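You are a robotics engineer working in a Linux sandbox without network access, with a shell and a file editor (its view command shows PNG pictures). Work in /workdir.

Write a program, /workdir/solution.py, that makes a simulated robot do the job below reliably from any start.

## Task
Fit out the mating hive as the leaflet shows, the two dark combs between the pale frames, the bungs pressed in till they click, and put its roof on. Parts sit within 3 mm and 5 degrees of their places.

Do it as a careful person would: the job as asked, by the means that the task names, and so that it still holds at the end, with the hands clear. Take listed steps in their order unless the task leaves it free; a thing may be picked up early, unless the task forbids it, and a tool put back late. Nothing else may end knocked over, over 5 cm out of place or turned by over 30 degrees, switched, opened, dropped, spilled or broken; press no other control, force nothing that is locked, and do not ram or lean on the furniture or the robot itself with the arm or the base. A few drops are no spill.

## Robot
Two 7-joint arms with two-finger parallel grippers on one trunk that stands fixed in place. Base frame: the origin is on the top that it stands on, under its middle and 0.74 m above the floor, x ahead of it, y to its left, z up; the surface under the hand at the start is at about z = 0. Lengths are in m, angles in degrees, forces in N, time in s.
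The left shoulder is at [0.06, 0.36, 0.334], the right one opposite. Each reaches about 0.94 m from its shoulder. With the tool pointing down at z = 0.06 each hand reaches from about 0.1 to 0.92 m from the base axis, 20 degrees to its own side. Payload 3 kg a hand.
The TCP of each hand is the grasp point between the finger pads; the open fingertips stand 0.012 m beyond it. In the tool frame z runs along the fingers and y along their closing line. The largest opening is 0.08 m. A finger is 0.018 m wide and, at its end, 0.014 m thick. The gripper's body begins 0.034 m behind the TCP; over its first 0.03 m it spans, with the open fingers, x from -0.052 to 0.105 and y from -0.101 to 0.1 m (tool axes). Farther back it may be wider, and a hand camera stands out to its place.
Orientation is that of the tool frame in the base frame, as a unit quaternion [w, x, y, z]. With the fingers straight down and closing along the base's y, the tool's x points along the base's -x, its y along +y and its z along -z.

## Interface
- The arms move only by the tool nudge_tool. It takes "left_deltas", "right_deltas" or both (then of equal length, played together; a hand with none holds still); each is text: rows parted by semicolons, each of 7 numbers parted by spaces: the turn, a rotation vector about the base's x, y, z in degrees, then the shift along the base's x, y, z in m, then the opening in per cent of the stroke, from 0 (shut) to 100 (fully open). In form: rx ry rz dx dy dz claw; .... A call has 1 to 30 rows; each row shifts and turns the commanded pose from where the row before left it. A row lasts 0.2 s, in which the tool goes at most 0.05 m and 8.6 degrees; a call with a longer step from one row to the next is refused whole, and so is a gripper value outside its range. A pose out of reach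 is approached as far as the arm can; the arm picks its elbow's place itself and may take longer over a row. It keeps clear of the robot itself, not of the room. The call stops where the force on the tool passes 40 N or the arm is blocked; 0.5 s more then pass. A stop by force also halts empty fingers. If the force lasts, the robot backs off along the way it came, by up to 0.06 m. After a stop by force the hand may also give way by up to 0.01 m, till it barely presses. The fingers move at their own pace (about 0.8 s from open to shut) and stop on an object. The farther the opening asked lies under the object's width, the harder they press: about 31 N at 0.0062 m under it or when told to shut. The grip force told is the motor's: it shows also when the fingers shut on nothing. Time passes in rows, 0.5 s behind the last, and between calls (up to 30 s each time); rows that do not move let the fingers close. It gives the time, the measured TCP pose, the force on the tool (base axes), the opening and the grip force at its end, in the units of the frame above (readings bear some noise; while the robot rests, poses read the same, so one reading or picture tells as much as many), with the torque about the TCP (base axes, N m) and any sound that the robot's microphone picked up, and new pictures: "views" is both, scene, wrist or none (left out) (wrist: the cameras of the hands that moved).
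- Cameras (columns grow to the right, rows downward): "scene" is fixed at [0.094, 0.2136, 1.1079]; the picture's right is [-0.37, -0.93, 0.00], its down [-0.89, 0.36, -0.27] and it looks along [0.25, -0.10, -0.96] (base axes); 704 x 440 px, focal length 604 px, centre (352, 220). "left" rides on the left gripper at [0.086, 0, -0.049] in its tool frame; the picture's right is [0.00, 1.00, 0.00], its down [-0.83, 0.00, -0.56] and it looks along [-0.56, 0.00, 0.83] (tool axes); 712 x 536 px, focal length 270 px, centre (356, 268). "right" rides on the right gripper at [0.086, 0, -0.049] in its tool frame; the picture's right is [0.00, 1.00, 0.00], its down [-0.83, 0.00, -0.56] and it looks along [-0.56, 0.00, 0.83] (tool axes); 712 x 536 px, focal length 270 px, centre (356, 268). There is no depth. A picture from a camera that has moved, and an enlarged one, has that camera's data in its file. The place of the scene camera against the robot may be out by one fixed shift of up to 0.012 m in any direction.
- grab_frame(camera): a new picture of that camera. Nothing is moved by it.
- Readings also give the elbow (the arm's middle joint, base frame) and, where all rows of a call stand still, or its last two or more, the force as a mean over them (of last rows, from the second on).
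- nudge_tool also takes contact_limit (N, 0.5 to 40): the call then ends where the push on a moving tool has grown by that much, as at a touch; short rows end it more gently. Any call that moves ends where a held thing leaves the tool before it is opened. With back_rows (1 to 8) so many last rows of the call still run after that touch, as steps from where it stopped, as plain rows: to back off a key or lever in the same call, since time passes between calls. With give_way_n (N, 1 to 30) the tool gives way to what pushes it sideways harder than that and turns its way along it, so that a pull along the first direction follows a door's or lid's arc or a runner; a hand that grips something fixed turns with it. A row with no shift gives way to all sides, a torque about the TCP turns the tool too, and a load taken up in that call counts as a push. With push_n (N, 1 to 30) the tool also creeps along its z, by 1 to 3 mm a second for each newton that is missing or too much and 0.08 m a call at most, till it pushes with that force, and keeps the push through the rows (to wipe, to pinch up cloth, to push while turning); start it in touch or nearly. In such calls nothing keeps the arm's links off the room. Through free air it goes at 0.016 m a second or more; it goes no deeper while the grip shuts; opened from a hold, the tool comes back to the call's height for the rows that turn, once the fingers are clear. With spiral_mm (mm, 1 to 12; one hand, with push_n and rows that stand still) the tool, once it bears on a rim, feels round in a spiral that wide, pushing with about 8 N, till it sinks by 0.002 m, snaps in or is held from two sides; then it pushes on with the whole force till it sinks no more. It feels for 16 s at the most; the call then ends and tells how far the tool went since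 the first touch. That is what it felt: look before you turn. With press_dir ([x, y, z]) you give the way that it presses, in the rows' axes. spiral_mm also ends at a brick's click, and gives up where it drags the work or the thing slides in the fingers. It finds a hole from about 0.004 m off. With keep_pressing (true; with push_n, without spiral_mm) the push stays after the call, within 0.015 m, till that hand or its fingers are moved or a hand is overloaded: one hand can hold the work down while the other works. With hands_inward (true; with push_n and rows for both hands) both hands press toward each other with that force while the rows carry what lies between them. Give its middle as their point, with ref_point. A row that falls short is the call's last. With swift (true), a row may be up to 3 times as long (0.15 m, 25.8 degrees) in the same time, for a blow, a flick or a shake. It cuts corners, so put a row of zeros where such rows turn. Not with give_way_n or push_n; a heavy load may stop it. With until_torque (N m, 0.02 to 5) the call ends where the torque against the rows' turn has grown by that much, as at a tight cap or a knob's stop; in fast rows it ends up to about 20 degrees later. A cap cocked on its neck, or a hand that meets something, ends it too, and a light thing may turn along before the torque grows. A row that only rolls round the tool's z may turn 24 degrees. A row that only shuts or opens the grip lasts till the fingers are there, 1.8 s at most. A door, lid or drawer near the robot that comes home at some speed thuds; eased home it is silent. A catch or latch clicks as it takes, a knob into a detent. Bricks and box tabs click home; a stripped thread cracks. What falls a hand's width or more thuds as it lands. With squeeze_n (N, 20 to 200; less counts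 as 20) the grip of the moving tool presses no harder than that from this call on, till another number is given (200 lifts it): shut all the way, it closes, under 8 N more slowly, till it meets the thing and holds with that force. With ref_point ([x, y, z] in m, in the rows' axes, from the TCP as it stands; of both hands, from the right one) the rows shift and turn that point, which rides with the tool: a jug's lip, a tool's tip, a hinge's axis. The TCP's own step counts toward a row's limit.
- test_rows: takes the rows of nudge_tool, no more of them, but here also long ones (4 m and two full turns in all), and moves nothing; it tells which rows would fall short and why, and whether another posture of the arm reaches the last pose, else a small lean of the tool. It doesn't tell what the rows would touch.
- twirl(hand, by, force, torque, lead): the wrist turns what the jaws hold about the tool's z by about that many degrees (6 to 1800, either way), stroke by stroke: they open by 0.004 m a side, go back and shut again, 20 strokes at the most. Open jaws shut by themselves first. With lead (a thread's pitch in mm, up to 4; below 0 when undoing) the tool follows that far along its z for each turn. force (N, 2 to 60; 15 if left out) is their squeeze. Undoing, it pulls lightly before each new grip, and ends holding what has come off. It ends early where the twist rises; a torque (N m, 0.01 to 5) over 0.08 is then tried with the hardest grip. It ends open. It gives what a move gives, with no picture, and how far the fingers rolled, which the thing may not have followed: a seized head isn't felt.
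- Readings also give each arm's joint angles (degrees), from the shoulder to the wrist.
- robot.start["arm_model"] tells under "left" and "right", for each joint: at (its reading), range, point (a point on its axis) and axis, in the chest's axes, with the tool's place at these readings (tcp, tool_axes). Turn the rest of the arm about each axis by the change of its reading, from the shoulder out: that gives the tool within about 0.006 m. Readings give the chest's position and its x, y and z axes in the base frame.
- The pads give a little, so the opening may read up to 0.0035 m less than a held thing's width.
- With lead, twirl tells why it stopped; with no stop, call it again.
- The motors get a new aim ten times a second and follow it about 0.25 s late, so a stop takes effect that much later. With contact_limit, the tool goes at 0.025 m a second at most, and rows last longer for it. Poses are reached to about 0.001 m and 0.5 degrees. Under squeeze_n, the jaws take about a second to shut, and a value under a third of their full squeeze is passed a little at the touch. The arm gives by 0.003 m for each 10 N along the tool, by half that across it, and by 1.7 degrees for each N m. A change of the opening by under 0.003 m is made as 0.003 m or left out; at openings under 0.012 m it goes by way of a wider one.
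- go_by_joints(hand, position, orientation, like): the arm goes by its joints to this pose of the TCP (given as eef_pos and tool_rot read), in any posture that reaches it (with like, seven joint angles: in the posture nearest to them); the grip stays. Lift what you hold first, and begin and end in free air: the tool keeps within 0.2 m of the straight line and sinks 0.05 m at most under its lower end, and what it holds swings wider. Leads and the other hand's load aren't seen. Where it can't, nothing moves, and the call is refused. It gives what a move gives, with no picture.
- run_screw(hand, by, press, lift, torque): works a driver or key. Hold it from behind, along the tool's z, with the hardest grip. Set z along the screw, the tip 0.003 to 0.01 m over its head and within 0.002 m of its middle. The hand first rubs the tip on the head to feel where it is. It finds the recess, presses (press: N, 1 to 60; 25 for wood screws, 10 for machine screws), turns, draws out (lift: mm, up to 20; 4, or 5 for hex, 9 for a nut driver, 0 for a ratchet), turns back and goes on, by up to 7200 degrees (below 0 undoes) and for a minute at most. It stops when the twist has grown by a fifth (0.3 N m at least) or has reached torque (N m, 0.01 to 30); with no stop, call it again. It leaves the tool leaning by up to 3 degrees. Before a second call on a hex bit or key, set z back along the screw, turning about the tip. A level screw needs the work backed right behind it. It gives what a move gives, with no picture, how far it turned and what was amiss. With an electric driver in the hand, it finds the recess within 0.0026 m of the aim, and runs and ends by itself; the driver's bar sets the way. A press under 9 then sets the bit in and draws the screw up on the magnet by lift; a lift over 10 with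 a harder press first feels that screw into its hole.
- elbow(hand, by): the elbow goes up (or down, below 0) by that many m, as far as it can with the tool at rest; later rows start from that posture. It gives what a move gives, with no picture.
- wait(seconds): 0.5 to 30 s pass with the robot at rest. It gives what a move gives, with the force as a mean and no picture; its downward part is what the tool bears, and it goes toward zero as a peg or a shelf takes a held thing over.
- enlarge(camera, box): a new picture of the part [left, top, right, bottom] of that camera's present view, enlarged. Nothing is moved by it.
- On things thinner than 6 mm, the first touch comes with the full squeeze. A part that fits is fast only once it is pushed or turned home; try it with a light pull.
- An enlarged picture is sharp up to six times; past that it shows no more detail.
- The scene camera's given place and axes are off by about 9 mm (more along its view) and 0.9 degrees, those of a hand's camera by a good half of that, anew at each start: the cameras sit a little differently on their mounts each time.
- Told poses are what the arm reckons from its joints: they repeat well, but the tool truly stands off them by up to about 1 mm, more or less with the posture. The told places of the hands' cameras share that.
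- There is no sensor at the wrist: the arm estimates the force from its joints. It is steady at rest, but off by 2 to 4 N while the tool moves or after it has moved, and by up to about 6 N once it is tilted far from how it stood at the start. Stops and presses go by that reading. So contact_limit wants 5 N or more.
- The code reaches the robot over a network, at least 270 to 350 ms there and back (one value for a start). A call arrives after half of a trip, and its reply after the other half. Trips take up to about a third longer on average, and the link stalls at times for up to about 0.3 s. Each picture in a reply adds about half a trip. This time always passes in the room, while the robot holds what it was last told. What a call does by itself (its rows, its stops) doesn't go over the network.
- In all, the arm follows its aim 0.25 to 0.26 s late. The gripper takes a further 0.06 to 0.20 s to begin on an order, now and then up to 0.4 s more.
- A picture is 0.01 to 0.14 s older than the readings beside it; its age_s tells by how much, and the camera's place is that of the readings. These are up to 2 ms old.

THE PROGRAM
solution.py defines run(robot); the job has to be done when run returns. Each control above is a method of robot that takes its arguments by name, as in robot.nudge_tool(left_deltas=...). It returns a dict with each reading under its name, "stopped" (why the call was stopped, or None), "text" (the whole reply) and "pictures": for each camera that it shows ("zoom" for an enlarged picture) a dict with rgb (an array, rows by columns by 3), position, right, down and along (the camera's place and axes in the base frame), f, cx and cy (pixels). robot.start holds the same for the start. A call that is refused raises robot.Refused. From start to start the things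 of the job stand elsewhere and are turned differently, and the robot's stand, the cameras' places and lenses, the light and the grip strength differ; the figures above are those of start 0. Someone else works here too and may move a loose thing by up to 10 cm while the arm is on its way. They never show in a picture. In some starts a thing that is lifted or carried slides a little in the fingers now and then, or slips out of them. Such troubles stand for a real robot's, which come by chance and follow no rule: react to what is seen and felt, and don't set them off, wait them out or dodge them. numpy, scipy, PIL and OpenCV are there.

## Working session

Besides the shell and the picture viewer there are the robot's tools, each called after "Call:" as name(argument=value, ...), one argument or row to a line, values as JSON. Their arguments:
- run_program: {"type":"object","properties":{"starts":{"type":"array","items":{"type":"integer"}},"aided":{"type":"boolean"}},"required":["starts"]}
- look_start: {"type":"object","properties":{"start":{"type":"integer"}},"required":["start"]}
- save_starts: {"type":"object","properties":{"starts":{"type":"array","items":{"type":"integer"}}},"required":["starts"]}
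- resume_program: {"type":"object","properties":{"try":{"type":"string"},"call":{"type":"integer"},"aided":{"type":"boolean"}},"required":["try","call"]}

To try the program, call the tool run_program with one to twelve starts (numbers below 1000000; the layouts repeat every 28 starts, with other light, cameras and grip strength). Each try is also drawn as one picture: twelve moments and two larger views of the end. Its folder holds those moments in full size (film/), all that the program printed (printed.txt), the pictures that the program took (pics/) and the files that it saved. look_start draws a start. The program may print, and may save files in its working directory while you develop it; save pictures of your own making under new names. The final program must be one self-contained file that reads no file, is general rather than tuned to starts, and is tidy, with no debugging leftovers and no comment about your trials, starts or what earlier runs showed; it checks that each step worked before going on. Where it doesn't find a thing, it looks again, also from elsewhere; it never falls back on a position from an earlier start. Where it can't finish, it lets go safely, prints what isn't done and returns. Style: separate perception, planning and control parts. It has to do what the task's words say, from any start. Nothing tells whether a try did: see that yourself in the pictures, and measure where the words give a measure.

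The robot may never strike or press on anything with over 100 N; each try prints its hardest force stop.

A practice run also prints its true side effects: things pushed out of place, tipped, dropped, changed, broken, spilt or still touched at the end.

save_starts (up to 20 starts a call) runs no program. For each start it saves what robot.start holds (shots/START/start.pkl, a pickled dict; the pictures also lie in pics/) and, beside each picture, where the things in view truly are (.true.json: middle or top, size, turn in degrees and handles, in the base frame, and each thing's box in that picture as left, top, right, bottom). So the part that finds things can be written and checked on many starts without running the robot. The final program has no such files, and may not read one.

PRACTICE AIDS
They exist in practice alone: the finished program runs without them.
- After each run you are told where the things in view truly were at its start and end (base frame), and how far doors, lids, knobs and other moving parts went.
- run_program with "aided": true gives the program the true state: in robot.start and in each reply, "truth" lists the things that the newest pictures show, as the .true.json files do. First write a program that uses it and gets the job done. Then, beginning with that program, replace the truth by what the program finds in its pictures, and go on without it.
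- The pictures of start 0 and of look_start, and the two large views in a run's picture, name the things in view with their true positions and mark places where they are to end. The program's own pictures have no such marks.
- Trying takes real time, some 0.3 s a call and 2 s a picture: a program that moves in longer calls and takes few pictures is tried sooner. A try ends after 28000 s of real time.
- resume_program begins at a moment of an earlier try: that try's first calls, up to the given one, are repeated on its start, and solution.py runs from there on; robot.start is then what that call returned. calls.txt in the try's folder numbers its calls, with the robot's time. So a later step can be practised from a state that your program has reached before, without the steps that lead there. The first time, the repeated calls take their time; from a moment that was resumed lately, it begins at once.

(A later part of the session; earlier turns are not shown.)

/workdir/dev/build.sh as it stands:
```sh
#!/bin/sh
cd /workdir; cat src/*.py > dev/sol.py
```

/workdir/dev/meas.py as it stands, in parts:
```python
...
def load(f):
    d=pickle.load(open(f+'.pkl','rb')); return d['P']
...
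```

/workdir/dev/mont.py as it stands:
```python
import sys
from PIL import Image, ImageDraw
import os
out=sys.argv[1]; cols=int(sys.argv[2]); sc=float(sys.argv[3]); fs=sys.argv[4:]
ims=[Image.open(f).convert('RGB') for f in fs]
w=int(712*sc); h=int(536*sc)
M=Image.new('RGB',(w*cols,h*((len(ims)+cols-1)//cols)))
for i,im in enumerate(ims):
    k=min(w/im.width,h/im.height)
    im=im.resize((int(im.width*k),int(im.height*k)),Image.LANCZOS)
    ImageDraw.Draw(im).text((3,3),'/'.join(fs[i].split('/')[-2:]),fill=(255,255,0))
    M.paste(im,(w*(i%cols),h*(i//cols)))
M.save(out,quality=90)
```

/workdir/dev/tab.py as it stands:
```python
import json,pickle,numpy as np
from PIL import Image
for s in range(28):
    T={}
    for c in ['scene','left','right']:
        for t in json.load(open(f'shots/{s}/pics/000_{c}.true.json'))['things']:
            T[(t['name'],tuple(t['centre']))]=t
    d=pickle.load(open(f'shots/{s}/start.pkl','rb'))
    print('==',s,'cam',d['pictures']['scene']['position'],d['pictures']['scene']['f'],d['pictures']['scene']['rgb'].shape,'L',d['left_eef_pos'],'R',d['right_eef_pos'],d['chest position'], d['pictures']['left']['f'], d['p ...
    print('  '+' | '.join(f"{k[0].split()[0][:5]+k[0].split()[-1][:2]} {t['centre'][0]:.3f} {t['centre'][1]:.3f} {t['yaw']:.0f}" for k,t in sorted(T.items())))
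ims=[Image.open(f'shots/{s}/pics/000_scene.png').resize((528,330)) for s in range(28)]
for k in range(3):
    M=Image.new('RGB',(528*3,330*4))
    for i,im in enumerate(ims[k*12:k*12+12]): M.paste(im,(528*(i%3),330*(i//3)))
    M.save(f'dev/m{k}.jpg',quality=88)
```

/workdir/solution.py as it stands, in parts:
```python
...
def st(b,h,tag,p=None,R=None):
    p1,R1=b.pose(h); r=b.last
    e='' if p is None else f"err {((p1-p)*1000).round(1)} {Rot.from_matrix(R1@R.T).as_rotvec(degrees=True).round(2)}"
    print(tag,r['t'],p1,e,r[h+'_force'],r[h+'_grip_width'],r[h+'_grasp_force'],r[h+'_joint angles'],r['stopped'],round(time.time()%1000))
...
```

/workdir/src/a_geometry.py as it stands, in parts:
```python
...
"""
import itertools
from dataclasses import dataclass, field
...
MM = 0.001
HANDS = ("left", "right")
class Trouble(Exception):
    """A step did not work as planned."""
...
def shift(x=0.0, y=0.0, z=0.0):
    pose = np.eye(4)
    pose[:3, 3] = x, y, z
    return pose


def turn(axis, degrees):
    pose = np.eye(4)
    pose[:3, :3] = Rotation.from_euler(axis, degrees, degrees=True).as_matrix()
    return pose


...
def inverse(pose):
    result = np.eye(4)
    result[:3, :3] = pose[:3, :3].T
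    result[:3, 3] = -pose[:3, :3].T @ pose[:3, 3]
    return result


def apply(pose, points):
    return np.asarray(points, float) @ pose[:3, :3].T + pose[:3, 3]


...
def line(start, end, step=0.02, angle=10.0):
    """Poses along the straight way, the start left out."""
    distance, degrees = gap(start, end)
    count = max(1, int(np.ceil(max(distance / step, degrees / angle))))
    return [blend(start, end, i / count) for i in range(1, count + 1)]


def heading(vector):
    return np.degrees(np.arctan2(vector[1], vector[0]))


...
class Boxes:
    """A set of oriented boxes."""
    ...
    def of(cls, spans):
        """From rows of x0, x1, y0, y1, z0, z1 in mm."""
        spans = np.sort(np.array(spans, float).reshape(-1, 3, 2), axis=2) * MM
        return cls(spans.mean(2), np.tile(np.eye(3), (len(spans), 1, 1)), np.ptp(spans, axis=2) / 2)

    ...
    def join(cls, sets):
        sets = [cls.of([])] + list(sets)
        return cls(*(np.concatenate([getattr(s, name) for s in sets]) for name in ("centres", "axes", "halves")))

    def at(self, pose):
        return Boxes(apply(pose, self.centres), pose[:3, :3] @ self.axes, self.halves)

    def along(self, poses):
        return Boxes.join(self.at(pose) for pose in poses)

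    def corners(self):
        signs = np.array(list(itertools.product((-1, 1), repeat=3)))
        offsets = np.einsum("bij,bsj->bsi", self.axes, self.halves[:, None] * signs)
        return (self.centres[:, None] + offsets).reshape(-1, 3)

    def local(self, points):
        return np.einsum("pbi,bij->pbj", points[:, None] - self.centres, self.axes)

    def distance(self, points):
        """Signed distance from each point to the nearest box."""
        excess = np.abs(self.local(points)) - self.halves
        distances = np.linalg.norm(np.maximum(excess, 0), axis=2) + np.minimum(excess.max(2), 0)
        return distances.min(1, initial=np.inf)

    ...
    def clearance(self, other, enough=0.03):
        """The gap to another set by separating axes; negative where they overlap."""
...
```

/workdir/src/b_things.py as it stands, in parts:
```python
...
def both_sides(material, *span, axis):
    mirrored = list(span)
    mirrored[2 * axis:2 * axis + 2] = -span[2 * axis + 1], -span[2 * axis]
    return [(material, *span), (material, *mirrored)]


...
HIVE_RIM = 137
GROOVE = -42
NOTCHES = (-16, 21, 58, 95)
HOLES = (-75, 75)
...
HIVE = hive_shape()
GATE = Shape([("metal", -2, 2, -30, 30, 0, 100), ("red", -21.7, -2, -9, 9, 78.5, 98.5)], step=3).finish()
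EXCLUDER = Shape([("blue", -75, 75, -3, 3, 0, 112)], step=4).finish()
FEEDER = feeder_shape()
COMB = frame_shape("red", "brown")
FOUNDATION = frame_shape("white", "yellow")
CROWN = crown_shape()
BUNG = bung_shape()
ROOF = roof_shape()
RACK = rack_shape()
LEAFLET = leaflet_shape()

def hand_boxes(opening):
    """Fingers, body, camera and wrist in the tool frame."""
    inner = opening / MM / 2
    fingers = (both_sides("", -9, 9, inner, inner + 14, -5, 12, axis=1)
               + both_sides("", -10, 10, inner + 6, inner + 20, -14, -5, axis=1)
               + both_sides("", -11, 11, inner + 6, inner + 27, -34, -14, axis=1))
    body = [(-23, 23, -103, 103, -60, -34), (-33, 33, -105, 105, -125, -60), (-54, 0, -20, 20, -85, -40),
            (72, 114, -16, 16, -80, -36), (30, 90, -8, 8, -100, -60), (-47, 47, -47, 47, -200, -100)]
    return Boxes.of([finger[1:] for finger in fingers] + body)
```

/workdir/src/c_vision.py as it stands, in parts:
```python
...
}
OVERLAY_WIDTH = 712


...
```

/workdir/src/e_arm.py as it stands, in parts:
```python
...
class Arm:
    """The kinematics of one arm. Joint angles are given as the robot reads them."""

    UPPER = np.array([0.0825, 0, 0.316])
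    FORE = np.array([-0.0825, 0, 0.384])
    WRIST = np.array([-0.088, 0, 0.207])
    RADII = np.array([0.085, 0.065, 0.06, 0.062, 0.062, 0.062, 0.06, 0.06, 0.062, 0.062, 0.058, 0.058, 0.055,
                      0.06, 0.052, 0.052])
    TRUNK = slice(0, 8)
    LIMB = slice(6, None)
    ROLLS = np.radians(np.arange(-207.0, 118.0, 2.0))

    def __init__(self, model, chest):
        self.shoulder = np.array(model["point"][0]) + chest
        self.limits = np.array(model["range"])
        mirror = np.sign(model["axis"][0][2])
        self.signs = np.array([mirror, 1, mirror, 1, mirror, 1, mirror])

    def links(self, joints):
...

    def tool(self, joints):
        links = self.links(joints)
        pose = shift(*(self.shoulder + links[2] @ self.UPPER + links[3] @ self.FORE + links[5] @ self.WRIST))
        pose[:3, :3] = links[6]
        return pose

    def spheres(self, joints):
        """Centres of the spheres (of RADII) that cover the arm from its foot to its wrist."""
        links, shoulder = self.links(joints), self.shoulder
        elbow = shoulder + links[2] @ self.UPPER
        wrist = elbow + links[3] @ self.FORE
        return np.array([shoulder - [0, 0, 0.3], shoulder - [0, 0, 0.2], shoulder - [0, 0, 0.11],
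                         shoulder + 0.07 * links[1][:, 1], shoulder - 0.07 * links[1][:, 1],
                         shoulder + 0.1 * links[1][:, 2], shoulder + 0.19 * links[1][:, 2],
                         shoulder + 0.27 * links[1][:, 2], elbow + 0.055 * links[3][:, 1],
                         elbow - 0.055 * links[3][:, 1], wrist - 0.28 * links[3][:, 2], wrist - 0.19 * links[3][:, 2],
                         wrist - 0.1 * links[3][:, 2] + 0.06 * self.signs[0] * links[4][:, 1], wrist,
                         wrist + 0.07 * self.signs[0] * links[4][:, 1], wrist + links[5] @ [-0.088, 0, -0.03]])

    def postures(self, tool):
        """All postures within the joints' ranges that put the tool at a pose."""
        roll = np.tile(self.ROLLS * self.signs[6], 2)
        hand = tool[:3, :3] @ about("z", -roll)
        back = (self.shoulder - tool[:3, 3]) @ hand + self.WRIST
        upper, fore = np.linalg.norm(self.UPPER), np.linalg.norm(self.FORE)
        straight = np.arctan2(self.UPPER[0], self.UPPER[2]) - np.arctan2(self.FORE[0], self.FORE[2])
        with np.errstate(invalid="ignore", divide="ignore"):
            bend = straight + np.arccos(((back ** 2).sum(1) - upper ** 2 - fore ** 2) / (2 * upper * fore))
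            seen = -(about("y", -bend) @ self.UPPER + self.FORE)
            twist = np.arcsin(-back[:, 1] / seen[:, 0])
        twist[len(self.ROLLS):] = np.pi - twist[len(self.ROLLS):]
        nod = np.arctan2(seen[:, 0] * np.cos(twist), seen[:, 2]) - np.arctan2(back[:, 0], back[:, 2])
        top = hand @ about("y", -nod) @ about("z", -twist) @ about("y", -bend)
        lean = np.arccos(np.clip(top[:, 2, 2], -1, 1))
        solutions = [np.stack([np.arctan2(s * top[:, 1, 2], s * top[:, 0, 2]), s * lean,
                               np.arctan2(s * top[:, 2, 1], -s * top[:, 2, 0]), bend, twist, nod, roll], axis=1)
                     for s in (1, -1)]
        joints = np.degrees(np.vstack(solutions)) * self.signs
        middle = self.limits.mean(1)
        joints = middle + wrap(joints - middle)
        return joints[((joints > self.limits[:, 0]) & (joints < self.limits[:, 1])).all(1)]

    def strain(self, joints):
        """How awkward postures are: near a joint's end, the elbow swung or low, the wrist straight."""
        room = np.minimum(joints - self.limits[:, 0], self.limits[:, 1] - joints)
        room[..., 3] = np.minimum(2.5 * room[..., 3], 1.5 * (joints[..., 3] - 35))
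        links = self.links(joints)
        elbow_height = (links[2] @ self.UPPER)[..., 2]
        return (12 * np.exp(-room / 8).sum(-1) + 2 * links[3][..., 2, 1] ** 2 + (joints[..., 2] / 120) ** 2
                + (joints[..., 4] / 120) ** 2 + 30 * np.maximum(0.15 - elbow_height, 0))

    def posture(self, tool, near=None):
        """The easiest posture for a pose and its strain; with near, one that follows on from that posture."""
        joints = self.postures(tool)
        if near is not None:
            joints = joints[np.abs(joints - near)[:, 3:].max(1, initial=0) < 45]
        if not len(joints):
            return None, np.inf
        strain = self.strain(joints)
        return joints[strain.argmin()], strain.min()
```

```bash
cd /workdir && python3 dev/mont.py dev/a.jpg 3 0.75 runs/006_start22/over.png runs/006_start22/v0.png runs/006_start22/v2.png runs/006_start22/ins.png runs/009_start2/held.png runs/009_start2/held2.png runs/005_start2/hive0.png runs/005_start2/gate0.png runs/005_start2/frame1.png
```

```text
(no output)
```

View /workdir/dev/a.jpg

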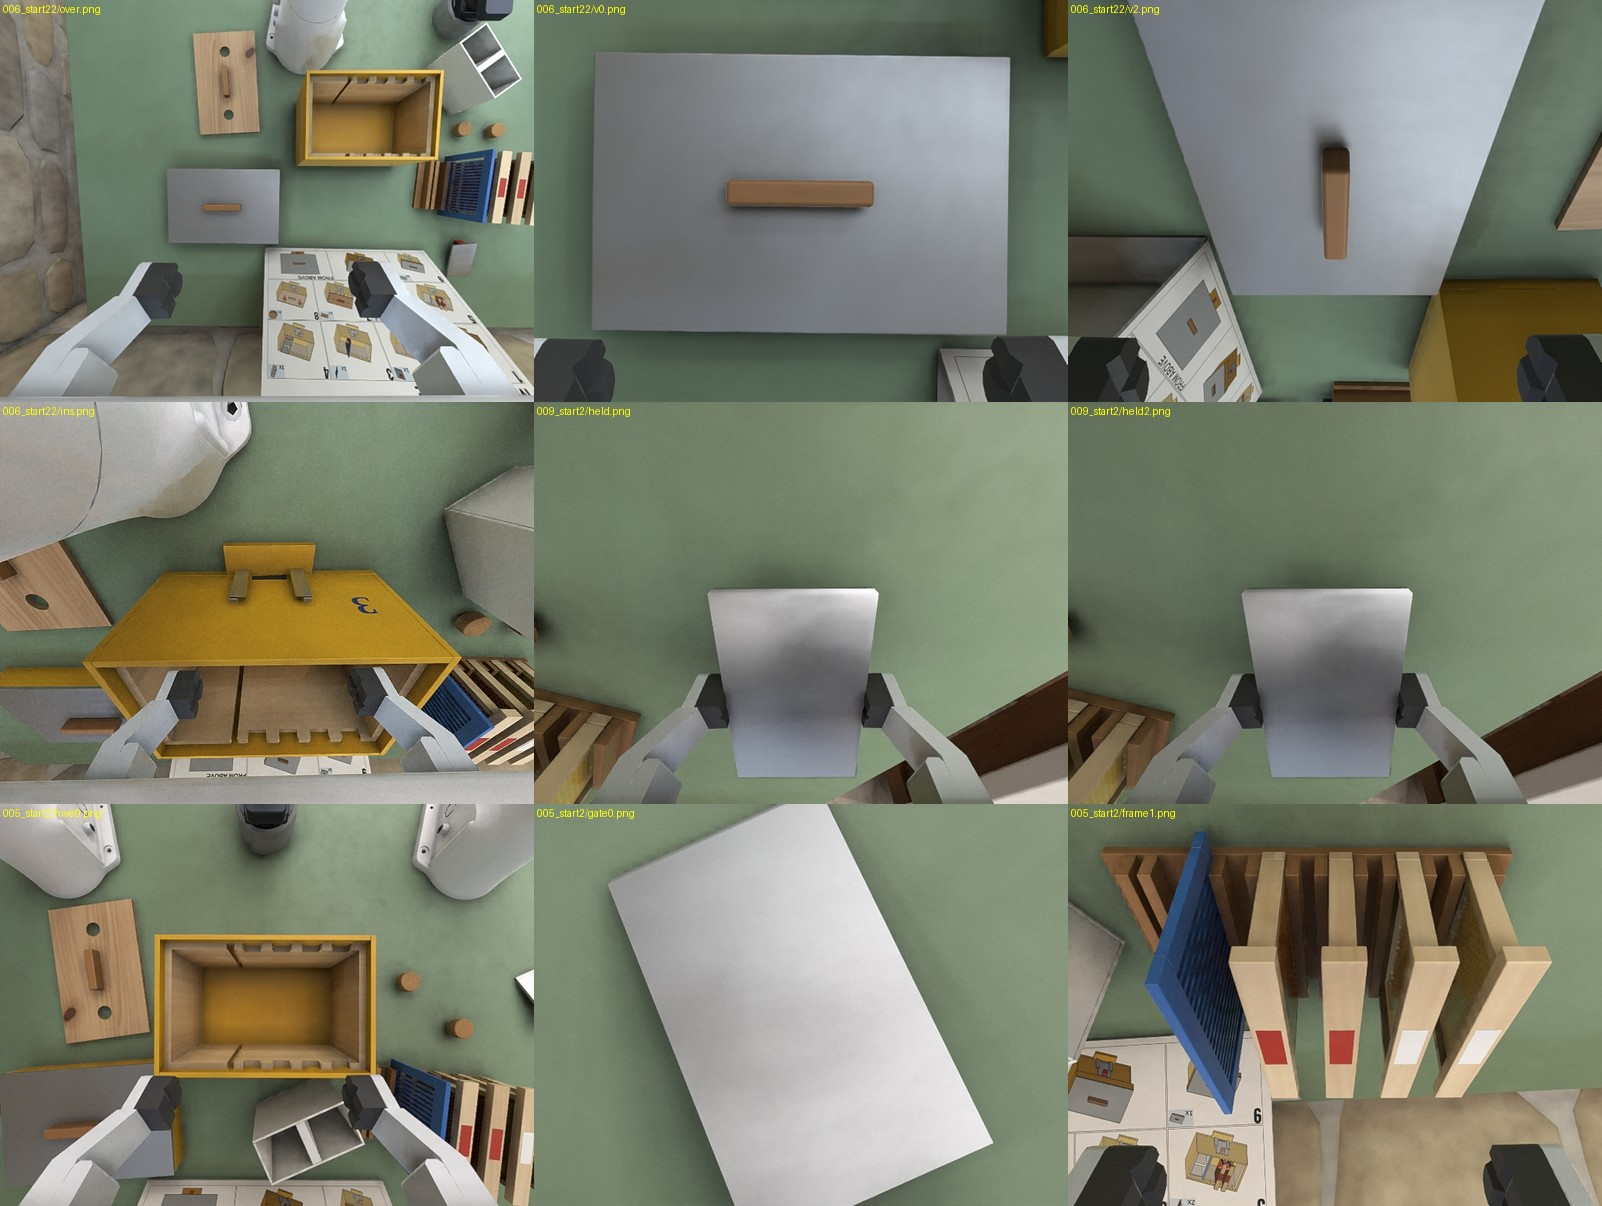

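```bash
cd /workdir && python3 dev/tab.py | grep '^==' | sed -e 's/cam.*) L/L/' | cut -c1-140 | head -30; python3 - <<'E'
import pickle,numpy as np
np.set_printoptions(precision=3,suppress=True,linewidth=200)
for s in range(0,28,3):
    d=pickle.load(open(f'shots/{s}/start.pkl','rb')); print(d['left_tool_rot'],d['left_joint angles'],d['right_joint angles'])
print(d['arm_model']['left']['range'],d['arm_model']['right']['range'])
E
cat runs/009_start2/calls.txt | cut -c1-200 | tail -12
```

```text
== 0 L [0.4724, 0.508, 0.3603] R [0.5469, -0.0423, 0.3085] [-0.0, -0.0001, 0.3341] 270.5 (536, 712, 3)
== 1 L [0.4613, 0.5184, 0.3842] R [0.6281, 0.0615, 0.2856] [0.0001, -0.0, 0.3341] 270.5 (536, 712, 3)
== 2 L [0.552, 0.3988, 0.347] R [0.5211, -0.04, 0.3746] [0.0001, 0.0003, 0.334] 270.5 (536, 712, 3)
== 3 L [0.6104, 0.1014, 0.3503] R [0.503, -0.3113, 0.3817] [-0.0001, 0.0, 0.3339] 270.5 (536, 712, 3)
== 4 L [0.4315, 0.3137, 0.3641] R [0.6076, -0.0663, 0.3082] [0.0, 0.0, 0.334] 270.5 (536, 712, 3)
== 5 L [0.4508, 0.4246, 0.3777] R [0.6476, -0.0471, 0.3351] [-0.0, -0.0, 0.3342] 270.5 (536, 712, 3)
== 6 L [0.5783, 0.156, 0.3728] R [0.6235, -0.2774, 0.3749] [-0.0001, -0.0001, 0.3341] 270.5 (536, 712, 3)
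== 7 L [0.6219, 0.1456, 0.2845] R [0.5456, -0.4125, 0.3335] [0.0, 0.0001, 0.334] 270.5 (536, 712, 3)
== 8 L [0.3867, 0.4852, 0.3916] R [0.6016, 0.0381, 0.3007] [0.0001, -0.0001, 0.334] 270.5 (536, 712, 3)
== 9 L [0.5643, 0.0312, 0.364] R [0.5325, -0.355, 0.37] [0.0001, 0.0, 0.3338] 270.5 (536, 712, 3)
== 10 L [0.5428, 0.0258, 0.3427] R [0.4656, -0.3972, 0.3189] [-0.0, 0.0, 0.3341] 270.5 (536, 712, 3)
== 11 L [0.3716, 0.5245, 0.3469] R [0.4827, 0.0514, 0.3654] [0.0, -0.0002, 0.3339] 270.5 (536, 712, 3)
== 12 L [0.4803, 0.0682, 0.3651] R [0.4088, -0.3225, 0.3613] [0.0001, 0.0001, 0.3343] 270.5 (536, 712, 3)
== 13 L [0.5751, 0.2904, 0.3504] R [0.5977, -0.1369, 0.3238] [-0.0, -0.0002, 0.334] 270.5 (536, 712, 3)
== 14 L [0.5299, 0.3639, 0.3167] R [0.4823, -0.0513, 0.3883] [-0.0, -0.0, 0.3339] 270.5 (536, 712, 3)
== 15 L [0.6206, 0.1554, 0.3869] R [0.4621, -0.3406, 0.337] [-0.0001, 0.0, 0.3339] 270.5 (536, 712, 3)
== 16 L [0.4559, 0.3593, 0.3557] R [0.4836, -0.0409, 0.3761] [-0.0001, -0.0001, 0.3341] 270.5 (536, 712, 3)
== 17 L [0.3209, 0.4652, 0.3846] R [0.5495, 0.1084, 0.3565] [0.0001, 0.0, 0.3341] 270.5 (536, 712, 3)
== 18 L [0.3391, 0.481, 0.3537] R [0.4845, 0.0206, 0.3242] [0.0, 0.0, 0.334] 270.5 (536, 712, 3)
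== 19 L [0.4643, 0.5041, 0.3337] R [0.5991, -0.0223, 0.3351] [-0.0, 0.0001, 0.334] 270.5 (536, 712, 3)
== 20 L [0.4438, 0.2838, 0.3506] R [0.5368, -0.1429, 0.2953] [0.0001, 0.0, 0.3341] 270.5 (536, 712, 3)
== 21 L [0.5127, 0.3978, 0.3636] R [0.5146, -0.0349, 0.2873] [0.0, 0.0002, 0.3341] 270.5 (536, 712, 3)
== 22 L [0.5693, 0.1188, 0.292] R [0.4366, -0.3215, 0.2883] [-0.0002, 0.0, 0.3339] 270.5 (536, 712, 3)
== 23 L [0.6132, 0.1899, 0.364] R [0.6061, -0.3465, 0.3379] [-0.0001, -0.0001, 0.334] 270.5 (536, 712, 3)
== 24 L [0.4992, 0.268, 0.3152] R [0.6051, -0.1809, 0.2948] [0.0, -0.0, 0.3341] 270.5 (536, 712, 3)
== 25 L [0.3339, 0.5088, 0.36] R [0.5573, 0.0556, 0.345] [0.0001, -0.0, 0.3338] 270.5 (536, 712, 3)
== 26 L [0.6209, 0.1242, 0.3816] R [0.4992, -0.3685, 0.2956] [0.0, -0.0002, 0.3339] 270.5 (536, 712, 3)
== 27 L [0.5544, 0.0752, 0.2825] R [0.4307, -0.3668, 0.346] [-0.0, 0.0, 0.3341] 270.5 (536, 712, 3)
[0.0, 0.0, 1.0, 0.0] [-18.4, -20.2, -1.2, 135.8, -0.5, 64.4, -19.3] [28.8, 6.9, 4.4, 113.3, -0.6, 59.8, 33.5]
[0.0, 0.0, 1.0, 0.0] [20.3, 9.7, 5.2, 103.4, -0.9, 66.9, 25.8] [1.9, -19.7, 4.0, 132.1, 1.5, 67.6, 5.0]
[0.0, -0.001, 1.0, 0.0] [16.8, 0.0, 4.7, 112.4, 0.0, 67.6, 21.6] [5.1, 2.1, 3.3, 109.5, -0.1, 68.4, 8.4]
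[0.001, -0.001, 1.0, 0.0] [29.6, 8.2, 3.8, 103.4, -0.6, 68.4, 33.6] [-0.1, -14.5, 0.6, 128.9, 0.2, 65.7, 0.5]
[0.0, 0.0, 1.0, 0.0] [13.8, -8.1, 20.1, 122.3, 3.0, 65.3, 32.4] [1.2, -37.1, 4.4, 149.0, 2.9, 68.1, 3.6]
[0.0, 0.0, 1.0, 0.0] [15.8, 6.7, 4.5, 101.9, -0.5, 71.4, 20.5] [1.7, -25.6, 1.0, 144.1, 0.4, 61.6, 2.4]
[0.0, 0.0, 1.0, 0.0] [-22.3, -46.7, -1.0, 156.2, -0.8, 70.5, -22.8] [37.3, 4.3, 4.6, 114.4, -0.4, 61.4, 42.1]
[0.0, 0.0, 1.0, 0.0] [-4.4, -17.5, -0.4, 132.8, -0.1, 64.6, -4.7] [30.7, 4.5, 4.9, 119.7, -0.5, 55.8, 35.9]
[0.0, 0.0, 1.0, 0.0] [4.7, -16.0, 6.9, 138.6, 2.3, 57.2, 10.0] [13.3, 6.6, 5.0, 116.0, -0.7, 57.6, 18.7]
[-0.001, -0.001, 1.0, 0.0] [24.8, 6.8, 5.3, 117.5, -0.7, 55.8, 30.5] [0.0, -32.2, -0.9, 147.9, -0.7, 64.4, -0.5]
[[-164.0, 164.0], [-99.0, 99.0], [-164.0, 164.0], [6.0, 174.0], [-164.0, 164.0], [-33.0, 179.0], [-209.0, 119.0]] [[-164.0, 164.0], [-99.0, 99.0], [-164.0, 164.0], [6.0, 174.0], [-164.0, 164.0], [-33.0, 179.0], [-209.0, 119.0]]
24 30.6 s nudge_tool
25 30.9 s grab_frame
26 32.5 s nudge_tool
27 32.8 s grab_frame
28 34.0 s nudge_tool
29 36.1 s nudge_tool
30 38.0 s nudge_tool
31 39.1 s nudge_tool
32 39.4 s grab_frame
33 40.8 s nudge_tool
34 41.1 s grab_frame
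35 41.8 s grab_frame
```

```bash
cd /workdir && python3 dev/mont.py dev/a.jpg 3 0.7 runs/004_start0/leaf.png runs/004_start0/scene.png runs/005_start2/scene.png runs/006_start22/scene.png runs/005_start2/hand0.png runs/005_start2/hand1.png; ls runs/009_start2/film; python3 -c "
from PIL import Image
print(Image.open('runs/009_start2/film.png').size)"
```

```text
00_0s.png
01_7s.png
02_12s.png
03_18s.png
04_24s.png
05_26s.png
06_26s.png
07_28s.png
08_31s.png
09_36s.png
10_42s.png
11_42s.png
(1280, 1000)
```

View /workdir/dev/a.jpg

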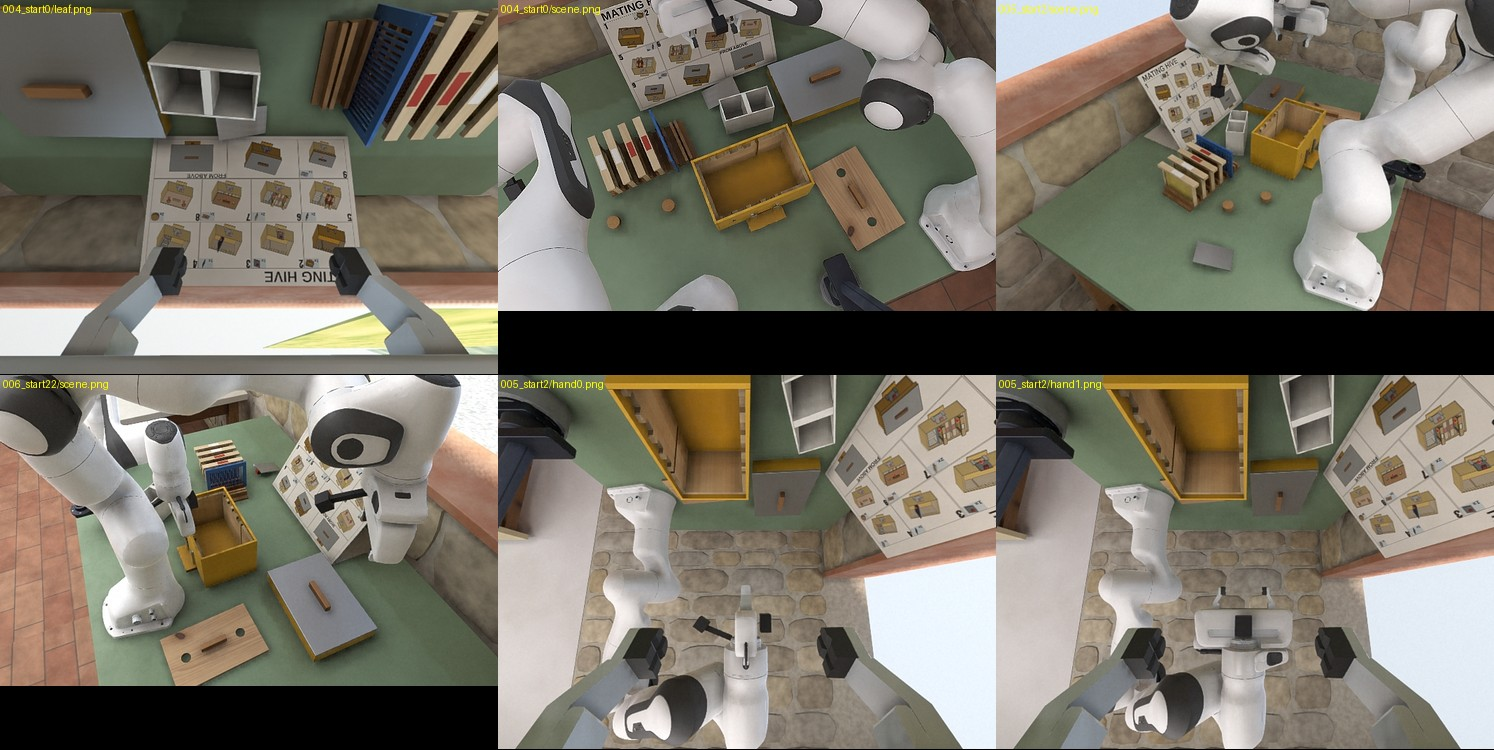

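```bash
cd /workdir && python3 - <<'E'
import re
p='src/a_geometry.py'; s=open(p).read()
s=s.replace('''    def along(self, poses):
        return Boxes.join(self.at(pose) for pose in poses)
''','''    def along(self, poses):
        """A copy at each of several poses."""
        poses = np.asarray(poses)
        centres = self.centres @ poses[:, :3, :3].transpose(0, 2, 1) + poses[:, None, :3, 3]
        axes = poses[:, None, :3, :3] @ self.axes
        return Boxes(centres.reshape(-1, 3), axes.reshape(-1, 3, 3), np.tile(self.halves, (len(poses), 1)))
''')
s=s.replace('''        return np.einsum("pbi,bij->pbj", points[:, None] - self.centres, self.axes)
''','''        return ((points - self.centres[:, None]) @ self.axes).transpose(1, 0, 2)
''')
s=s.replace('''def heading(vector):''','''def raised(pose, height):
    return shift(z=height) @ pose


def heading(vector):''')
open(p,'w').write(s)

p='src/b_things.py'; s=open(p).read()
i=s.index('def hand_boxes')
s=s[:i]+'''PALM = Boxes.of([(-23, 23, -103, 103, -60, -34), (-33, 33, -105, 105, -125, -60), (-54, 0, -20, 20, -85, -40),
                 (72, 114, -16, 16, -80, -36), (30, 90, -8, 8, -100, -60), (-47, 47, -47, 47, -200, -100)])


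def finger_boxes(opening):
    inner = opening / MM / 2
    blocks = (both_sides("", -9, 9, inner, inner + 14, -5, 12, axis=1)
              + both_sides("", -10, 10, inner + 6, inner + 20, -14, -5, axis=1)
              + both_sides("", -11, 11, inner + 6, inner + 27, -34, -14, axis=1))
    return Boxes.of([block[1:] for block in blocks])


def hand_boxes(opening):
    """Fingers, body, camera and wrist in the tool frame."""
    return Boxes.join([finger_boxes(opening), PALM])


@dataclass
class Hold:
    """A place to pinch a thing, in its own frame and in mm."""
    point: tuple
    axis: float  # heading of the closing line
    width: float
    depth: float  # how far the fingertips reach below the point
    spare: float  # opening beyond the width on the way in
    drop: float = 0.0  # height over its seat at which the fingers have to let it go
    cost: float = 0.0


@dataclass(eq=False)
class Thing:
    name: str
    shape: Shape
    holds: list = ()
    seat: np.ndarray = None  # its place in the hive's frame
    symmetry: int = 2
    pose: np.ndarray = None  # None as long as it isn't found

    @property
    def boxes(self):
        return self.shape.boxes.at(self.pose)

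    @property
    def middle(self):
        return apply(self.pose, self.shape.middle)


KNOB = Hold((-14, 0, 98.5), 90, 18, 17, 22)


def job_parts():
    """The parts in the leaflet's order."""
    def seat(x, y, z):
        return shift(x * MM, y * MM, z * MM)

    edges = [Hold((0, 0, z), 90, 60, 12, spare, cost=abs(z - 50) / 30 + (20 - spare) / 8)
             for z in (50, 35, 65, 80) for spare in (20, 10)]
    sheet = [Hold((0, 0, 112), 90, 6, depth, 14, cost=(20 - depth) / 8) for depth in (20, 16)]
    bar = [Hold((0, 0, 105), 0, 12, depth, 20, cost=(20 - depth) / 8) for depth in (20, 16)]
    deep, shallow = Hold((0, 0, 100), 90, 20, 12, 6), Hold((0, 0, 100), 90, 20, 7, 6, drop=8)
    head = [Hold((0, 0, 23), axis, 34, 14, 16) for axis in range(0, 180, 30)]
    return [Thing("gate", GATE, edges, seat(-84.5, 0, 12), symmetry=1),
            Thing("excluder", EXCLUDER, sheet, seat(0, GROOVE, 12)),
            Thing("feeder", FEEDER, bar, seat(0, -79, 12)),
            Thing("first comb", COMB, [deep], seat(0, NOTCHES[1], 25)),
            Thing("second comb", COMB, [deep], seat(0, NOTCHES[2], 25)),
            Thing("first pale frame", FOUNDATION, [shallow], seat(0, NOTCHES[0], 25)),
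            Thing("second pale frame", FOUNDATION, [shallow], seat(0, NOTCHES[3], 25)),
            Thing("crown board", CROWN, [Hold((0, 0, 26), 0, 14, 17, 24)], seat(0, 0, 125)),
            Thing("first bung", BUNG, head, seat(0, HOLES[0] , 124), symmetry=12),
            Thing("second bung", BUNG, head, seat(0, HOLES[1], 124), symmetry=12),
            Thing("roof", ROOF, [Hold((0, 0, 64), 0, 16, 17, 24)], seat(0, 0, 112))]


class Scene:
    """Where the things are, as far as they have been seen."""

    TABLE = Boxes.of([(-400, 1400, -1400, 1400, -100, 0)])
    POST = Boxes.of([(-100, 80, -55, 55, 0, 110), (-100, 40, -35, 35, 0, 1100)])
    UNSEEN = Boxes.of([(150, 900, -800, 800, 0, 170), (620, 900, -800, 800, 0, 270)])
    WALLS = Boxes.of([(-900, 900, -1100, -880, 0, 1200), (500, 700, -1000, 1000, 0, 250)])

    def __init__(self):
        self.hive, self.rack, self.leaflet = Thing("hive", HIVE), Thing("rack", RACK), Thing("leaflet", LEAFLET)
        self.parts = job_parts()
        self.things = [self.hive, self.rack, self.leaflet] + self.parts

    def known(self, without=()):
        return [thing for thing in self.things if thing.pose is not None and thing not in without]

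    def obstacles(self, without=()):
        room = self.UNSEEN if self.hive.pose is None else self.WALLS.at(shift(*self.hive.pose[:2, 3]))
        return Boxes.join([self.TABLE, self.POST, room] + [thing.boxes for thing in self.known(without)])

    def screens(self, without=()):
        """What can hide a thing from a camera."""
        return Boxes.join(thing.shape.screens.at(thing.pose) for thing in self.known(without))

    def seats(self, part):
        """The poses, all alike by its symmetry, in which a part sits in the hive."""
        return [self.hive.pose @ part.seat @ turn("z", 360 * i / part.symmetry) for i in range(part.symmetry)]


'''
s=s.replace("HOLES[0] ,","HOLES[0],")
open(p,'w').write(s)
p='src/c_vision.py'; s=open(p).read()
s=s.replace("OVERLAY_WIDTH = 712\n","")
open(p,'w').write(s)

p='src/e_arm.py'; s=open(p).read()
i=s.index('    def tool(self, joints):'); j=s.index('    def postures(self, tool):')
s=s[:i]+'''    def tool(self, joints):
        links = self.links(joints)
        pose = np.tile(np.eye(4), np.shape(joints)[:-1] + (1, 1))
        pose[..., :3, 3] = self.shoulder + links[2] @ self.UPPER + links[3] @ self.FORE + links[5] @ self.WRIST
        pose[..., :3, :3] = links[6]
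        return pose

    def spheres(self, joints):
        """Centres of the spheres (of RADII) that cover the arm from its foot to its wrist."""
        links = self.links(joints)
        elbow = self.shoulder + links[2] @ self.UPPER
        wrist, shoulder = elbow + links[3] @ self.FORE, self.shoulder + 0 * elbow
        side = self.signs[0] * links[4][..., 1]
        return np.stack([shoulder - [0, 0, 0.3], shoulder - [0, 0, 0.2], shoulder - [0, 0, 0.11],
                         shoulder + 0.07 * links[1][..., 1], shoulder - 0.07 * links[1][..., 1],
                         shoulder + 0.1 * links[1][..., 2], shoulder + 0.19 * links[1][..., 2],
                         shoulder + 0.27 * links[1][..., 2], elbow + 0.055 * links[3][..., 1],
                         elbow - 0.055 * links[3][..., 1], wrist - 0.28 * links[3][..., 2],
                         wrist - 0.19 * links[3][..., 2], wrist - 0.1 * links[3][..., 2] + 0.06 * side, wrist,
                         wrist + 0.07 * side, wrist + links[5] @ [-0.088, 0, -0.03]], axis=-2)

    def follow(self, joints, poses):
        """The postures that track poses with the least joint motion, as the arm does, from several first postures."""
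        path = []
        for pose in poses:
            for _ in range(2):
                links = self.links(joints)
                upper, fore, wrist = links[2] @ self.UPPER, links[3] @ self.FORE, links[5] @ self.WRIST
                levers = np.stack([upper + fore + wrist] * 3 + [fore + wrist, wrist, wrist, 0 * wrist], axis=1)
                axes = np.stack([link[..., 1 if i % 2 else 2] for i, link in enumerate(links)], axis=1)
                jacobian = np.concatenate([np.cross(axes, levers), axes], axis=2) * self.signs[:, None]
                twist = Rotation.from_matrix(pose[:3, :3] @ links[6].transpose(0, 2, 1)).as_rotvec()
                error = np.hstack([pose[:3, 3] - self.shoulder - levers[:, 0], twist])[..., None]
                damped = jacobian.transpose(0, 2, 1) @ jacobian + 1e-5 * np.eye(6)
                joints = joints + np.degrees(jacobian @ np.linalg.solve(damped, error))[..., 0]
            path.append(joints)
        return np.stack(path, axis=1)

'''+s[j:]
i=s.index('    def strain(self, joints):')
s=s[:i]+'''    def strain(self, joints):
        """How awkward postures are: near a joint's end, the elbow swung or low, the wrist flipped."""
        room = np.minimum(joints - self.limits[:, 0], self.limits[:, 1] - joints)
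        room[..., 3] = np.minimum(2.5 * room[..., 3], 1.5 * (joints[..., 3] - 35))
        links = self.links(joints)
        elbow_height = (links[2] @ self.UPPER)[..., 2]
        return (12 * np.exp(-np.maximum(room, -50) / 8).sum(-1) + 2 * links[3][..., 2, 1] ** 2
                + (joints[..., 2] / 100) ** 2 + (joints[..., 4] / 100) ** 2
                + 30 * np.maximum(0.15 - elbow_height, 0) + np.maximum(20 - joints[..., 5], 0) / 10)

    def easy_postures(self, tool, count=8):
        """The easiest postures for a pose that differ well from each other."""
        joints = self.postures(tool)
        strain = self.strain(joints)
        chosen = []
        for index in np.argsort(strain)[:(strain < self.STRAIN_LIMIT).sum()]:
            if len(chosen) < count and all(np.abs(joints[index] - other).max() > 15 for other in chosen):
                chosen.append(joints[index])
        return np.array(chosen).reshape(-1, 7)


'''
s=s.replace("    ROLLS = np.radians","    STRAIN_LIMIT = 6.0\n    ROLLS = np.radians")
open(p,'w').write(s)
E
cat > src/f_planner.py <<'E'
@dataclass
class Grasp:
    hold: Hold
    tool: np.ndarray  # the tool's pose in the thing's frame
    cost: float

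    @property
    def opening(self):
        return (self.hold.width + self.hold.spare) * MM


@dataclass
class Stroke:
    """A straight way of the tool between free air and a thing."""
    posture: np.ndarray  # at the entry
    entry: np.ndarray
    contact: np.ndarray
    cost: float


@dataclass
class Transfer:
    """One hand takes a thing and sets it down at a target."""
    hand: object
    rest: np.ndarray  # the other arm's posture meanwhile
    grasp: Grasp
    pick: Stroke
    place: Stroke = None
    target: np.ndarray = None
    cost: float = 0.0


def tool_down(position, yaw, tilt=0.0):
    """The fingers down; a tilt above 0 lifts the camera's side."""
    return shift(*position) @ turn("z", yaw) @ turn("y", 180 + tilt)


def grasps(holds, pose, tilts=(0, 15, -15, 30, -30)):
    """The ways to pinch a thing from above, where its closing line lies about level."""
    for hold, flip, tilt in itertools.product(holds, (0, 180), tilts):
        closing = pose[:3, :3] @ turn("z", hold.axis)[:3, 0]
        if abs(closing[2]) < 0.3:
            point = apply(pose, np.array(hold.point) * MM)
            reach = (12 * np.cos(np.radians(tilt)) + 9 * np.sin(np.radians(abs(tilt)))) * MM
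            point[2] = max(point[2] - hold.depth * MM, 2.5 * MM) + reach
            tool = tool_down(point, heading(closing) - 90 + flip, tilt)
            yield Grasp(hold, inverse(pose) @ tool, hold.cost + (tilt / 22) ** 2 + (tilt < 0) * 0.3)


def sphere_gap(boxes, centres, radii):
    distances = boxes.distance(centres.reshape(-1, 3)).reshape(centres.shape[:-1])
    return (distances - radii).min()


class Planner:
    """Finds postures, ways and grasps that keep clear of the things and of the robot itself."""

    CARRY_HEIGHT = 0.27

    def __init__(self, scene, hands):
        self.scene, self.hands = scene, hands

    def other(self, hand):
        return next(other for other in self.hands if other is not hand)

    # ----- clearance

    def arm_clearance(self, hand, postures, body, obstacles, rest):
        """The least gap of an arm to the things, and of it and its hand to the robot."""
        other = self.other(hand)
        mine, theirs = hand.arm.spheres(postures), other.arm.spheres(rest)
        my_hand, their_hand = body.along(hand.arm.tool(postures)), other.body.at(other.arm.tool(rest))
        radii, limb, trunk = Arm.RADII, Arm.LIMB, Arm.TRUNK
        between = np.linalg.norm(mine[:, :, None] - theirs, axis=3) - radii[:, None] - radii
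        own = min(sphere_gap(body, apply(inverse(tool), centres[trunk]), radii[trunk])
                  for tool, centres in zip(hand.arm.tool(postures), mine))
        return min(sphere_gap(Boxes.join([obstacles, their_hand]), mine[:, limb], radii[limb]), between.min(), own,
                   sphere_gap(my_hand, theirs, radii), my_hand.clearance(their_hand))

    def stroke(self, hand, contact, entry, opening, obstacles, rest):
        """The easiest way between two tool poses, or None."""
        poses = [contact] + line(contact, entry, step=0.025)
        fingers = finger_boxes(opening).along(poses).clearance(obstacles)
        palm = PALM.along(poses).clearance(obstacles)
        if fingers < 0 or palm < 2 * MM:
            return None
        first = hand.arm.easy_postures(contact)
        if not len(first):
            return None
        paths = hand.arm.follow(first, poses)
        strains = hand.arm.strain(paths).max(1)
        for index in np.argsort(strains)[:min(4, (strains < Arm.STRAIN_LIMIT).sum())]:
            room = self.arm_clearance(hand, paths[index], hand_boxes(opening), obstacles, rest)
            if room > 8 * MM:
                tightness = 3 * np.exp(-palm / 0.005) + np.exp(-fingers / 0.002) + 4 * np.exp(-room / 0.012)
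                return Stroke(paths[index, -1], entry, contact, strains[index] + tightness)
        return None

    def upright_stroke(self, hand, contact, least_rise, opening, obstacles, rest):
        """A stroke from the height for carrying or, where the robot is in its own way, from lower down."""
        for penalty, rise in enumerate((max(self.CARRY_HEIGHT - contact[2, 3], least_rise), least_rise)):
            stroke = self.stroke(hand, contact, raised(contact, rise), opening, obstacles, rest)
            if stroke:
                stroke.cost += 2 * penalty
                return stroke
        return None

    # ----- ways through free air

    def rests(self, hand):
        """Postures in which an idle arm is out of the way, the usual one first."""
        side, shoulder = np.sign(hand.arm.shoulder[1]), hand.arm.shoulder
        hive_y = 0.0 if self.scene.hive.pose is None else self.scene.hive.pose[1, 3]
        outward = max(side * (hive_y - shoulder[1]) + 0.45, 0.0)
        for offset in ([0.32, side * outward, 0.08], [0.36, 0.0, 0.25], [0.03, side * 0.33, 0.2]):
            yield hand.arm.easy_postures(tool_down(shoulder + offset, heading(offset)))[0]

    def posture(self, hand, tools):
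        """The easiest clear posture for any of several tool poses, and that pose."""
        obstacles, rest = self.scene.obstacles([hand.load]), self.other(hand).joints
        options = [(hand.arm.strain(joints) + np.abs(joints - hand.joints).max() / 150, joints, tool)
                   for tool in tools if hand.body.at(tool).clearance(obstacles) >= 0.025
                   for joints in hand.arm.easy_postures(tool, 3)]
        for _, joints, tool in sorted(options, key=lambda option: option[0]):
            if self.arm_clearance(hand, joints[None], hand.body, obstacles, rest) > 0.025:
                return joints, tool
        raise Trouble(f"the {hand.name} arm has no clear posture there")

    def leg_clearance(self, hand, start, end, obstacles):
        """The least gap on the straight way in joint space."""
        postures = np.linspace(start, end, 3 + int(np.abs(end - start).max() / 4))
        tools = hand.arm.tool(postures)
        places = tools[:, :3, 3]
        if (np.linalg.norm(places - np.linspace(places[0], places[-1], len(places)), axis=1).max() > 0.16
                or places[:, 2].min() < min(places[0, 2], places[-1, 2]) - 0.035):
            return -1.0
        room = hand.body.along(tools).clearance(obstacles)
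        if room < 0:
            return room
        return min(room, self.arm_clearance(hand, postures, hand.body, obstacles, self.other(hand).joints))

    def route(self, hand, goal):
        """Postures by which an arm gets to a goal."""
        obstacles = self.scene.obstacles([hand.load])
        nodes = [np.array(hand.joints), goal]
        needed = [min(0.025, 0.8 * self.leg_clearance(hand, node, node, obstacles) - 0.5 * MM) for node in nodes]
        offsets = [(0, 0, 0.08), (0, 0, 0.18), (0.1, 0, 0.1), (-0.1, 0, 0.1), (0, 0.15, 0.02), (0, -0.15, 0.02),
                   (0, 0.15, 0.12), (0, -0.15, 0.12), (0.05, 0.1, 0.05), (0.05, -0.1, 0.05)]
        for node, offset in itertools.product(nodes[:2], offsets):
            tool = hand.arm.tool(node)
            via = hand.arm.follow(node[None], line(tool, shift(*offset) @ tool, step=0.05))[0, -1]
            if hand.arm.strain(via) < Arm.STRAIN_LIMIT:
                nodes.append(via)
        nodes += list(self.rests(hand)) + [(nodes[0] + goal) / 2]
        needed += [0.025] * (len(nodes) - 2)
        queue, settled = [(0.0, [0])], set()
        while queue:
            _, path = heapq.heappop(queue)
            here, before = path[-1], path[max(len(path) - 2, 0)]
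            if here in settled or here and (self.leg_clearance(hand, nodes[before], nodes[here], obstacles)
                                            < min(needed[before], needed[here])):
                continue
            if here == 1:
                return [nodes[index] for index in path[1:]]
            settled.add(here)
            for onward in set(range(len(nodes))) - settled:
                stops = np.array([nodes[index] for index in path + [onward, 1]])
                heapq.heappush(queue, (np.abs(np.diff(stops, axis=0)).max(1).sum() + 30 * len(path), path + [onward]))
        raise Trouble(f"the {hand.name} arm has no clear way")

    # ----- taking and setting down

    def pick(self, hand, thing, grasp, rest):
        contact = thing.pose @ grasp.tool
        if finger_boxes((grasp.hold.width + 2) * MM).at(contact).clearance(thing.boxes) < 0:
            return None
        return self.upright_stroke(hand, contact, 0.12, grasp.opening, self.scene.obstacles([thing]), rest)

    def place(self, hand, thing, grasp, targets, rest):
        """The best stroke that sets a held thing down at one of the targets, and that target."""
        obstacles, options = self.scene.obstacles([thing]), []
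        for target in targets:
            contact = raised(target @ grasp.tool, grasp.hold.drop * MM)
            rise = 0.07 if thing.shape is GATE else max((HIVE_RIM + 20) * MM - target[2, 3], 0.06)
            stroke = self.upright_stroke(hand, contact, rise, (grasp.hold.width + 1) * MM, obstacles, rest)
            options += [(stroke, target)] if stroke else []
        return min(options, key=lambda option: option[0].cost, default=(None, None))

    def picks(self, hand, thing, rest, tilts=(0, 15, -15, 30, -30)):
        """The ways for a hand to take a thing; the steeper tilts only where the others are not easy."""
        best = np.inf
        for grasp in sorted(grasps(thing.holds, thing.pose, tilts), key=lambda grasp: grasp.cost):
            stroke = self.pick(hand, thing, grasp, rest)
            if stroke:
                yield Transfer(hand, rest, grasp, stroke, cost=grasp.cost + stroke.cost)

    def transfer(self, thing, targets):
        """The easiest way for one hand to bring a thing to one of the targets, or None."""
        for choice in range(3):
            best = None
            for hand in self.hands:
                rest = list(self.rests(self.other(hand)))[choice]
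                for plan in sorted(self.picks(hand, thing, rest), key=lambda plan: plan.cost):
                    if best and plan.cost + 0.5 > best.cost:
                        break
                    plan.place, plan.target = self.place(hand, thing, plan.grasp, targets, rest)
                    plan.cost += plan.place.cost if plan.place else np.inf
                    best = plan if plan.cost < (best.cost if best else np.inf) else best
            if best:
                return best
        return None


E
sed -i 's/^import itertools/import heapq\nimport itertools/' src/a_geometry.py
cat > dev/plan.py <<'E'
import sys; sys.path.insert(0,'/workdir/dev')
from dv import *
START=pickle.load(open('/workdir/shots/0/start.pkl','rb'))
def truth_of(s):
    T={}
    for c in ['scene','left','right']:
        for t in json.load(open(f'/workdir/shots/{s%28}/pics/000_{c}.true.json'))['things']: T[(t['name'],tuple(t['centre']))]=t
    return list(T.values())
def true_pose(t):
    n,c,yaw=t['name'],np.array(t['centre']),t['yaw']
    if n=='mating hive': return shift(c[0],c[1],0)@turn('z',yaw+90)@shift(.0175,0,0)
    if n=='entrance gate': return shift(*c)@turn('z',yaw+90)@turn('y',-t['tilt'])@shift(0.01,0,-.05)
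    if n=='leaflet': return shift(c[0],c[1],0)@turn('z',yaw+90)@shift(-.0965,0,0)@turn('y',33)
    return shift(c[0],c[1],t['foot_top_z'][0])@turn('z',yaw+90)
NAMES={'mating hive':['hive'],'frame rack':['rack'],'leaflet':['leaflet'],'entrance gate':['gate'],'queen excluder':['excluder'],'syrup feeder':['feeder'],'comb frame':['first comb','second comb'],'foundation frame':['first pale frame','second pale frame'],'crown board':['crown board'],'cork bung':['first bung','second bung'],'hive roof':['roof']}
def true_scene(tr):
    sc=Scene(); by={t.name:t for t in sc.things}; used={}
    for t in sorted(tr,key=lambda t:t['centre'][1]):
        k=used.get(t['name'],0); used[t['name']]=k+1
        if k<len(NAMES[t['name']]): by[NAMES[t['name']][k]].pose=true_pose(t)
    return sc
class FakeHand:
    def __init__(s,name):
        s.name=name; s.arm=Arm(START['arm_model'][name],np.array(START['chest position'])); s.joints=np.array(START[name+'_joint angles']); s.width=.08; s.load=None; s.body=hand_boxes(.08)
def tilt_of(T): return np.degrees(np.arcsin(-T[2,0]))
def full_scene(s):
    tr=truth_of(s)
    if s==5: tr.append(dict(name='mating hive',centre=[.258,.1*0-0.05,.069],yaw=-90))
    return true_scene(tr)
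if __name__=='__main__':
  for s in map(int,sys.argv[1:]):
    sc=full_scene(s); hands=[FakeHand(h) for h in HANDS]; P=Planner(sc,hands); out=[]; t0=time.time()
    g=sc.parts[0]
    if g.pose is not None:
        for h in hands:
            rest=next(P.rests(P.other(h)))
            pk=sorted(P.picks(h,g,rest,(0,15,-15,30,-30,45,-45)),key=lambda p:p.cost)
            ins=[(P.place(h,g,gr,sc.seats(g),r)[0],gr,i) for i,r in enumerate(P.rests(P.other(h))) for gr in grasps([KNOB],sc.seats(g)[0],(0,-8,8,-15)) if gr.tool[0,0]<0]
            ins=[(round(st.cost+gr.cost,1),round(tilt_of(st.contact)),i) for st,gr,i in ins if st]
            out.append(f"G{h.name[0]}: pick {pk[0].cost if pk else np.nan:.1f} ins {sorted(ins)[:1]}")
    g.pose=sc.seats(g)[0]
    for p in sc.parts[1:]:
        if p.pose is None: continue
        t=P.transfer(p,sc.seats(p))
        out.append(p.name.split()[-1][:4]+(f" {t.hand.name[0]} {t.cost:.1f} t{tilt_of(t.pick.contact):.0f}" if t else ' NONE'))
        p.pose=sc.seats(p)[0]
    print(s,f'{time.time()-t0:.0f}s',' | '.join(out),flush=True)
E
sh dev/build.sh; export OMP_NUM_THREADS=1 OPENBLAS_NUM_THREADS=1; time python3 dev/plan.py 0 22
```

```text
0 3s Gl: pick nan ins [(np.float64(6.4), 0, 0)] | Gr: pick nan ins [(np.float64(2.7), 0, 0)] | excl l 1.0 t0 | feed r 1.6 t0 | comb l 1.5 t0 | comb l 1.9 t-15 | fram l 1.4 t0 | fram l 2.1 t-15 | boar l 2.4 t-15 | bung l 5.0 t-15 | bung l 1.9 t-15 | roof r 0.7 t0
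22 7s Gl: pick 2.2 ins [] | Gr: pick 2.2 ins [] | excl l 1.6 t0 | feed NONE | comb l 0.9 t0 | comb l 1.2 t0 | fram l 2.2 t15 | fram l 1.3 t0 | boar NONE | bung l 2.9 t-15 | bung l 1.8 t-15 | roof r 5.2 t-30
real	0m10.717s
user	0m10.243s
sys	0m0.300s
```

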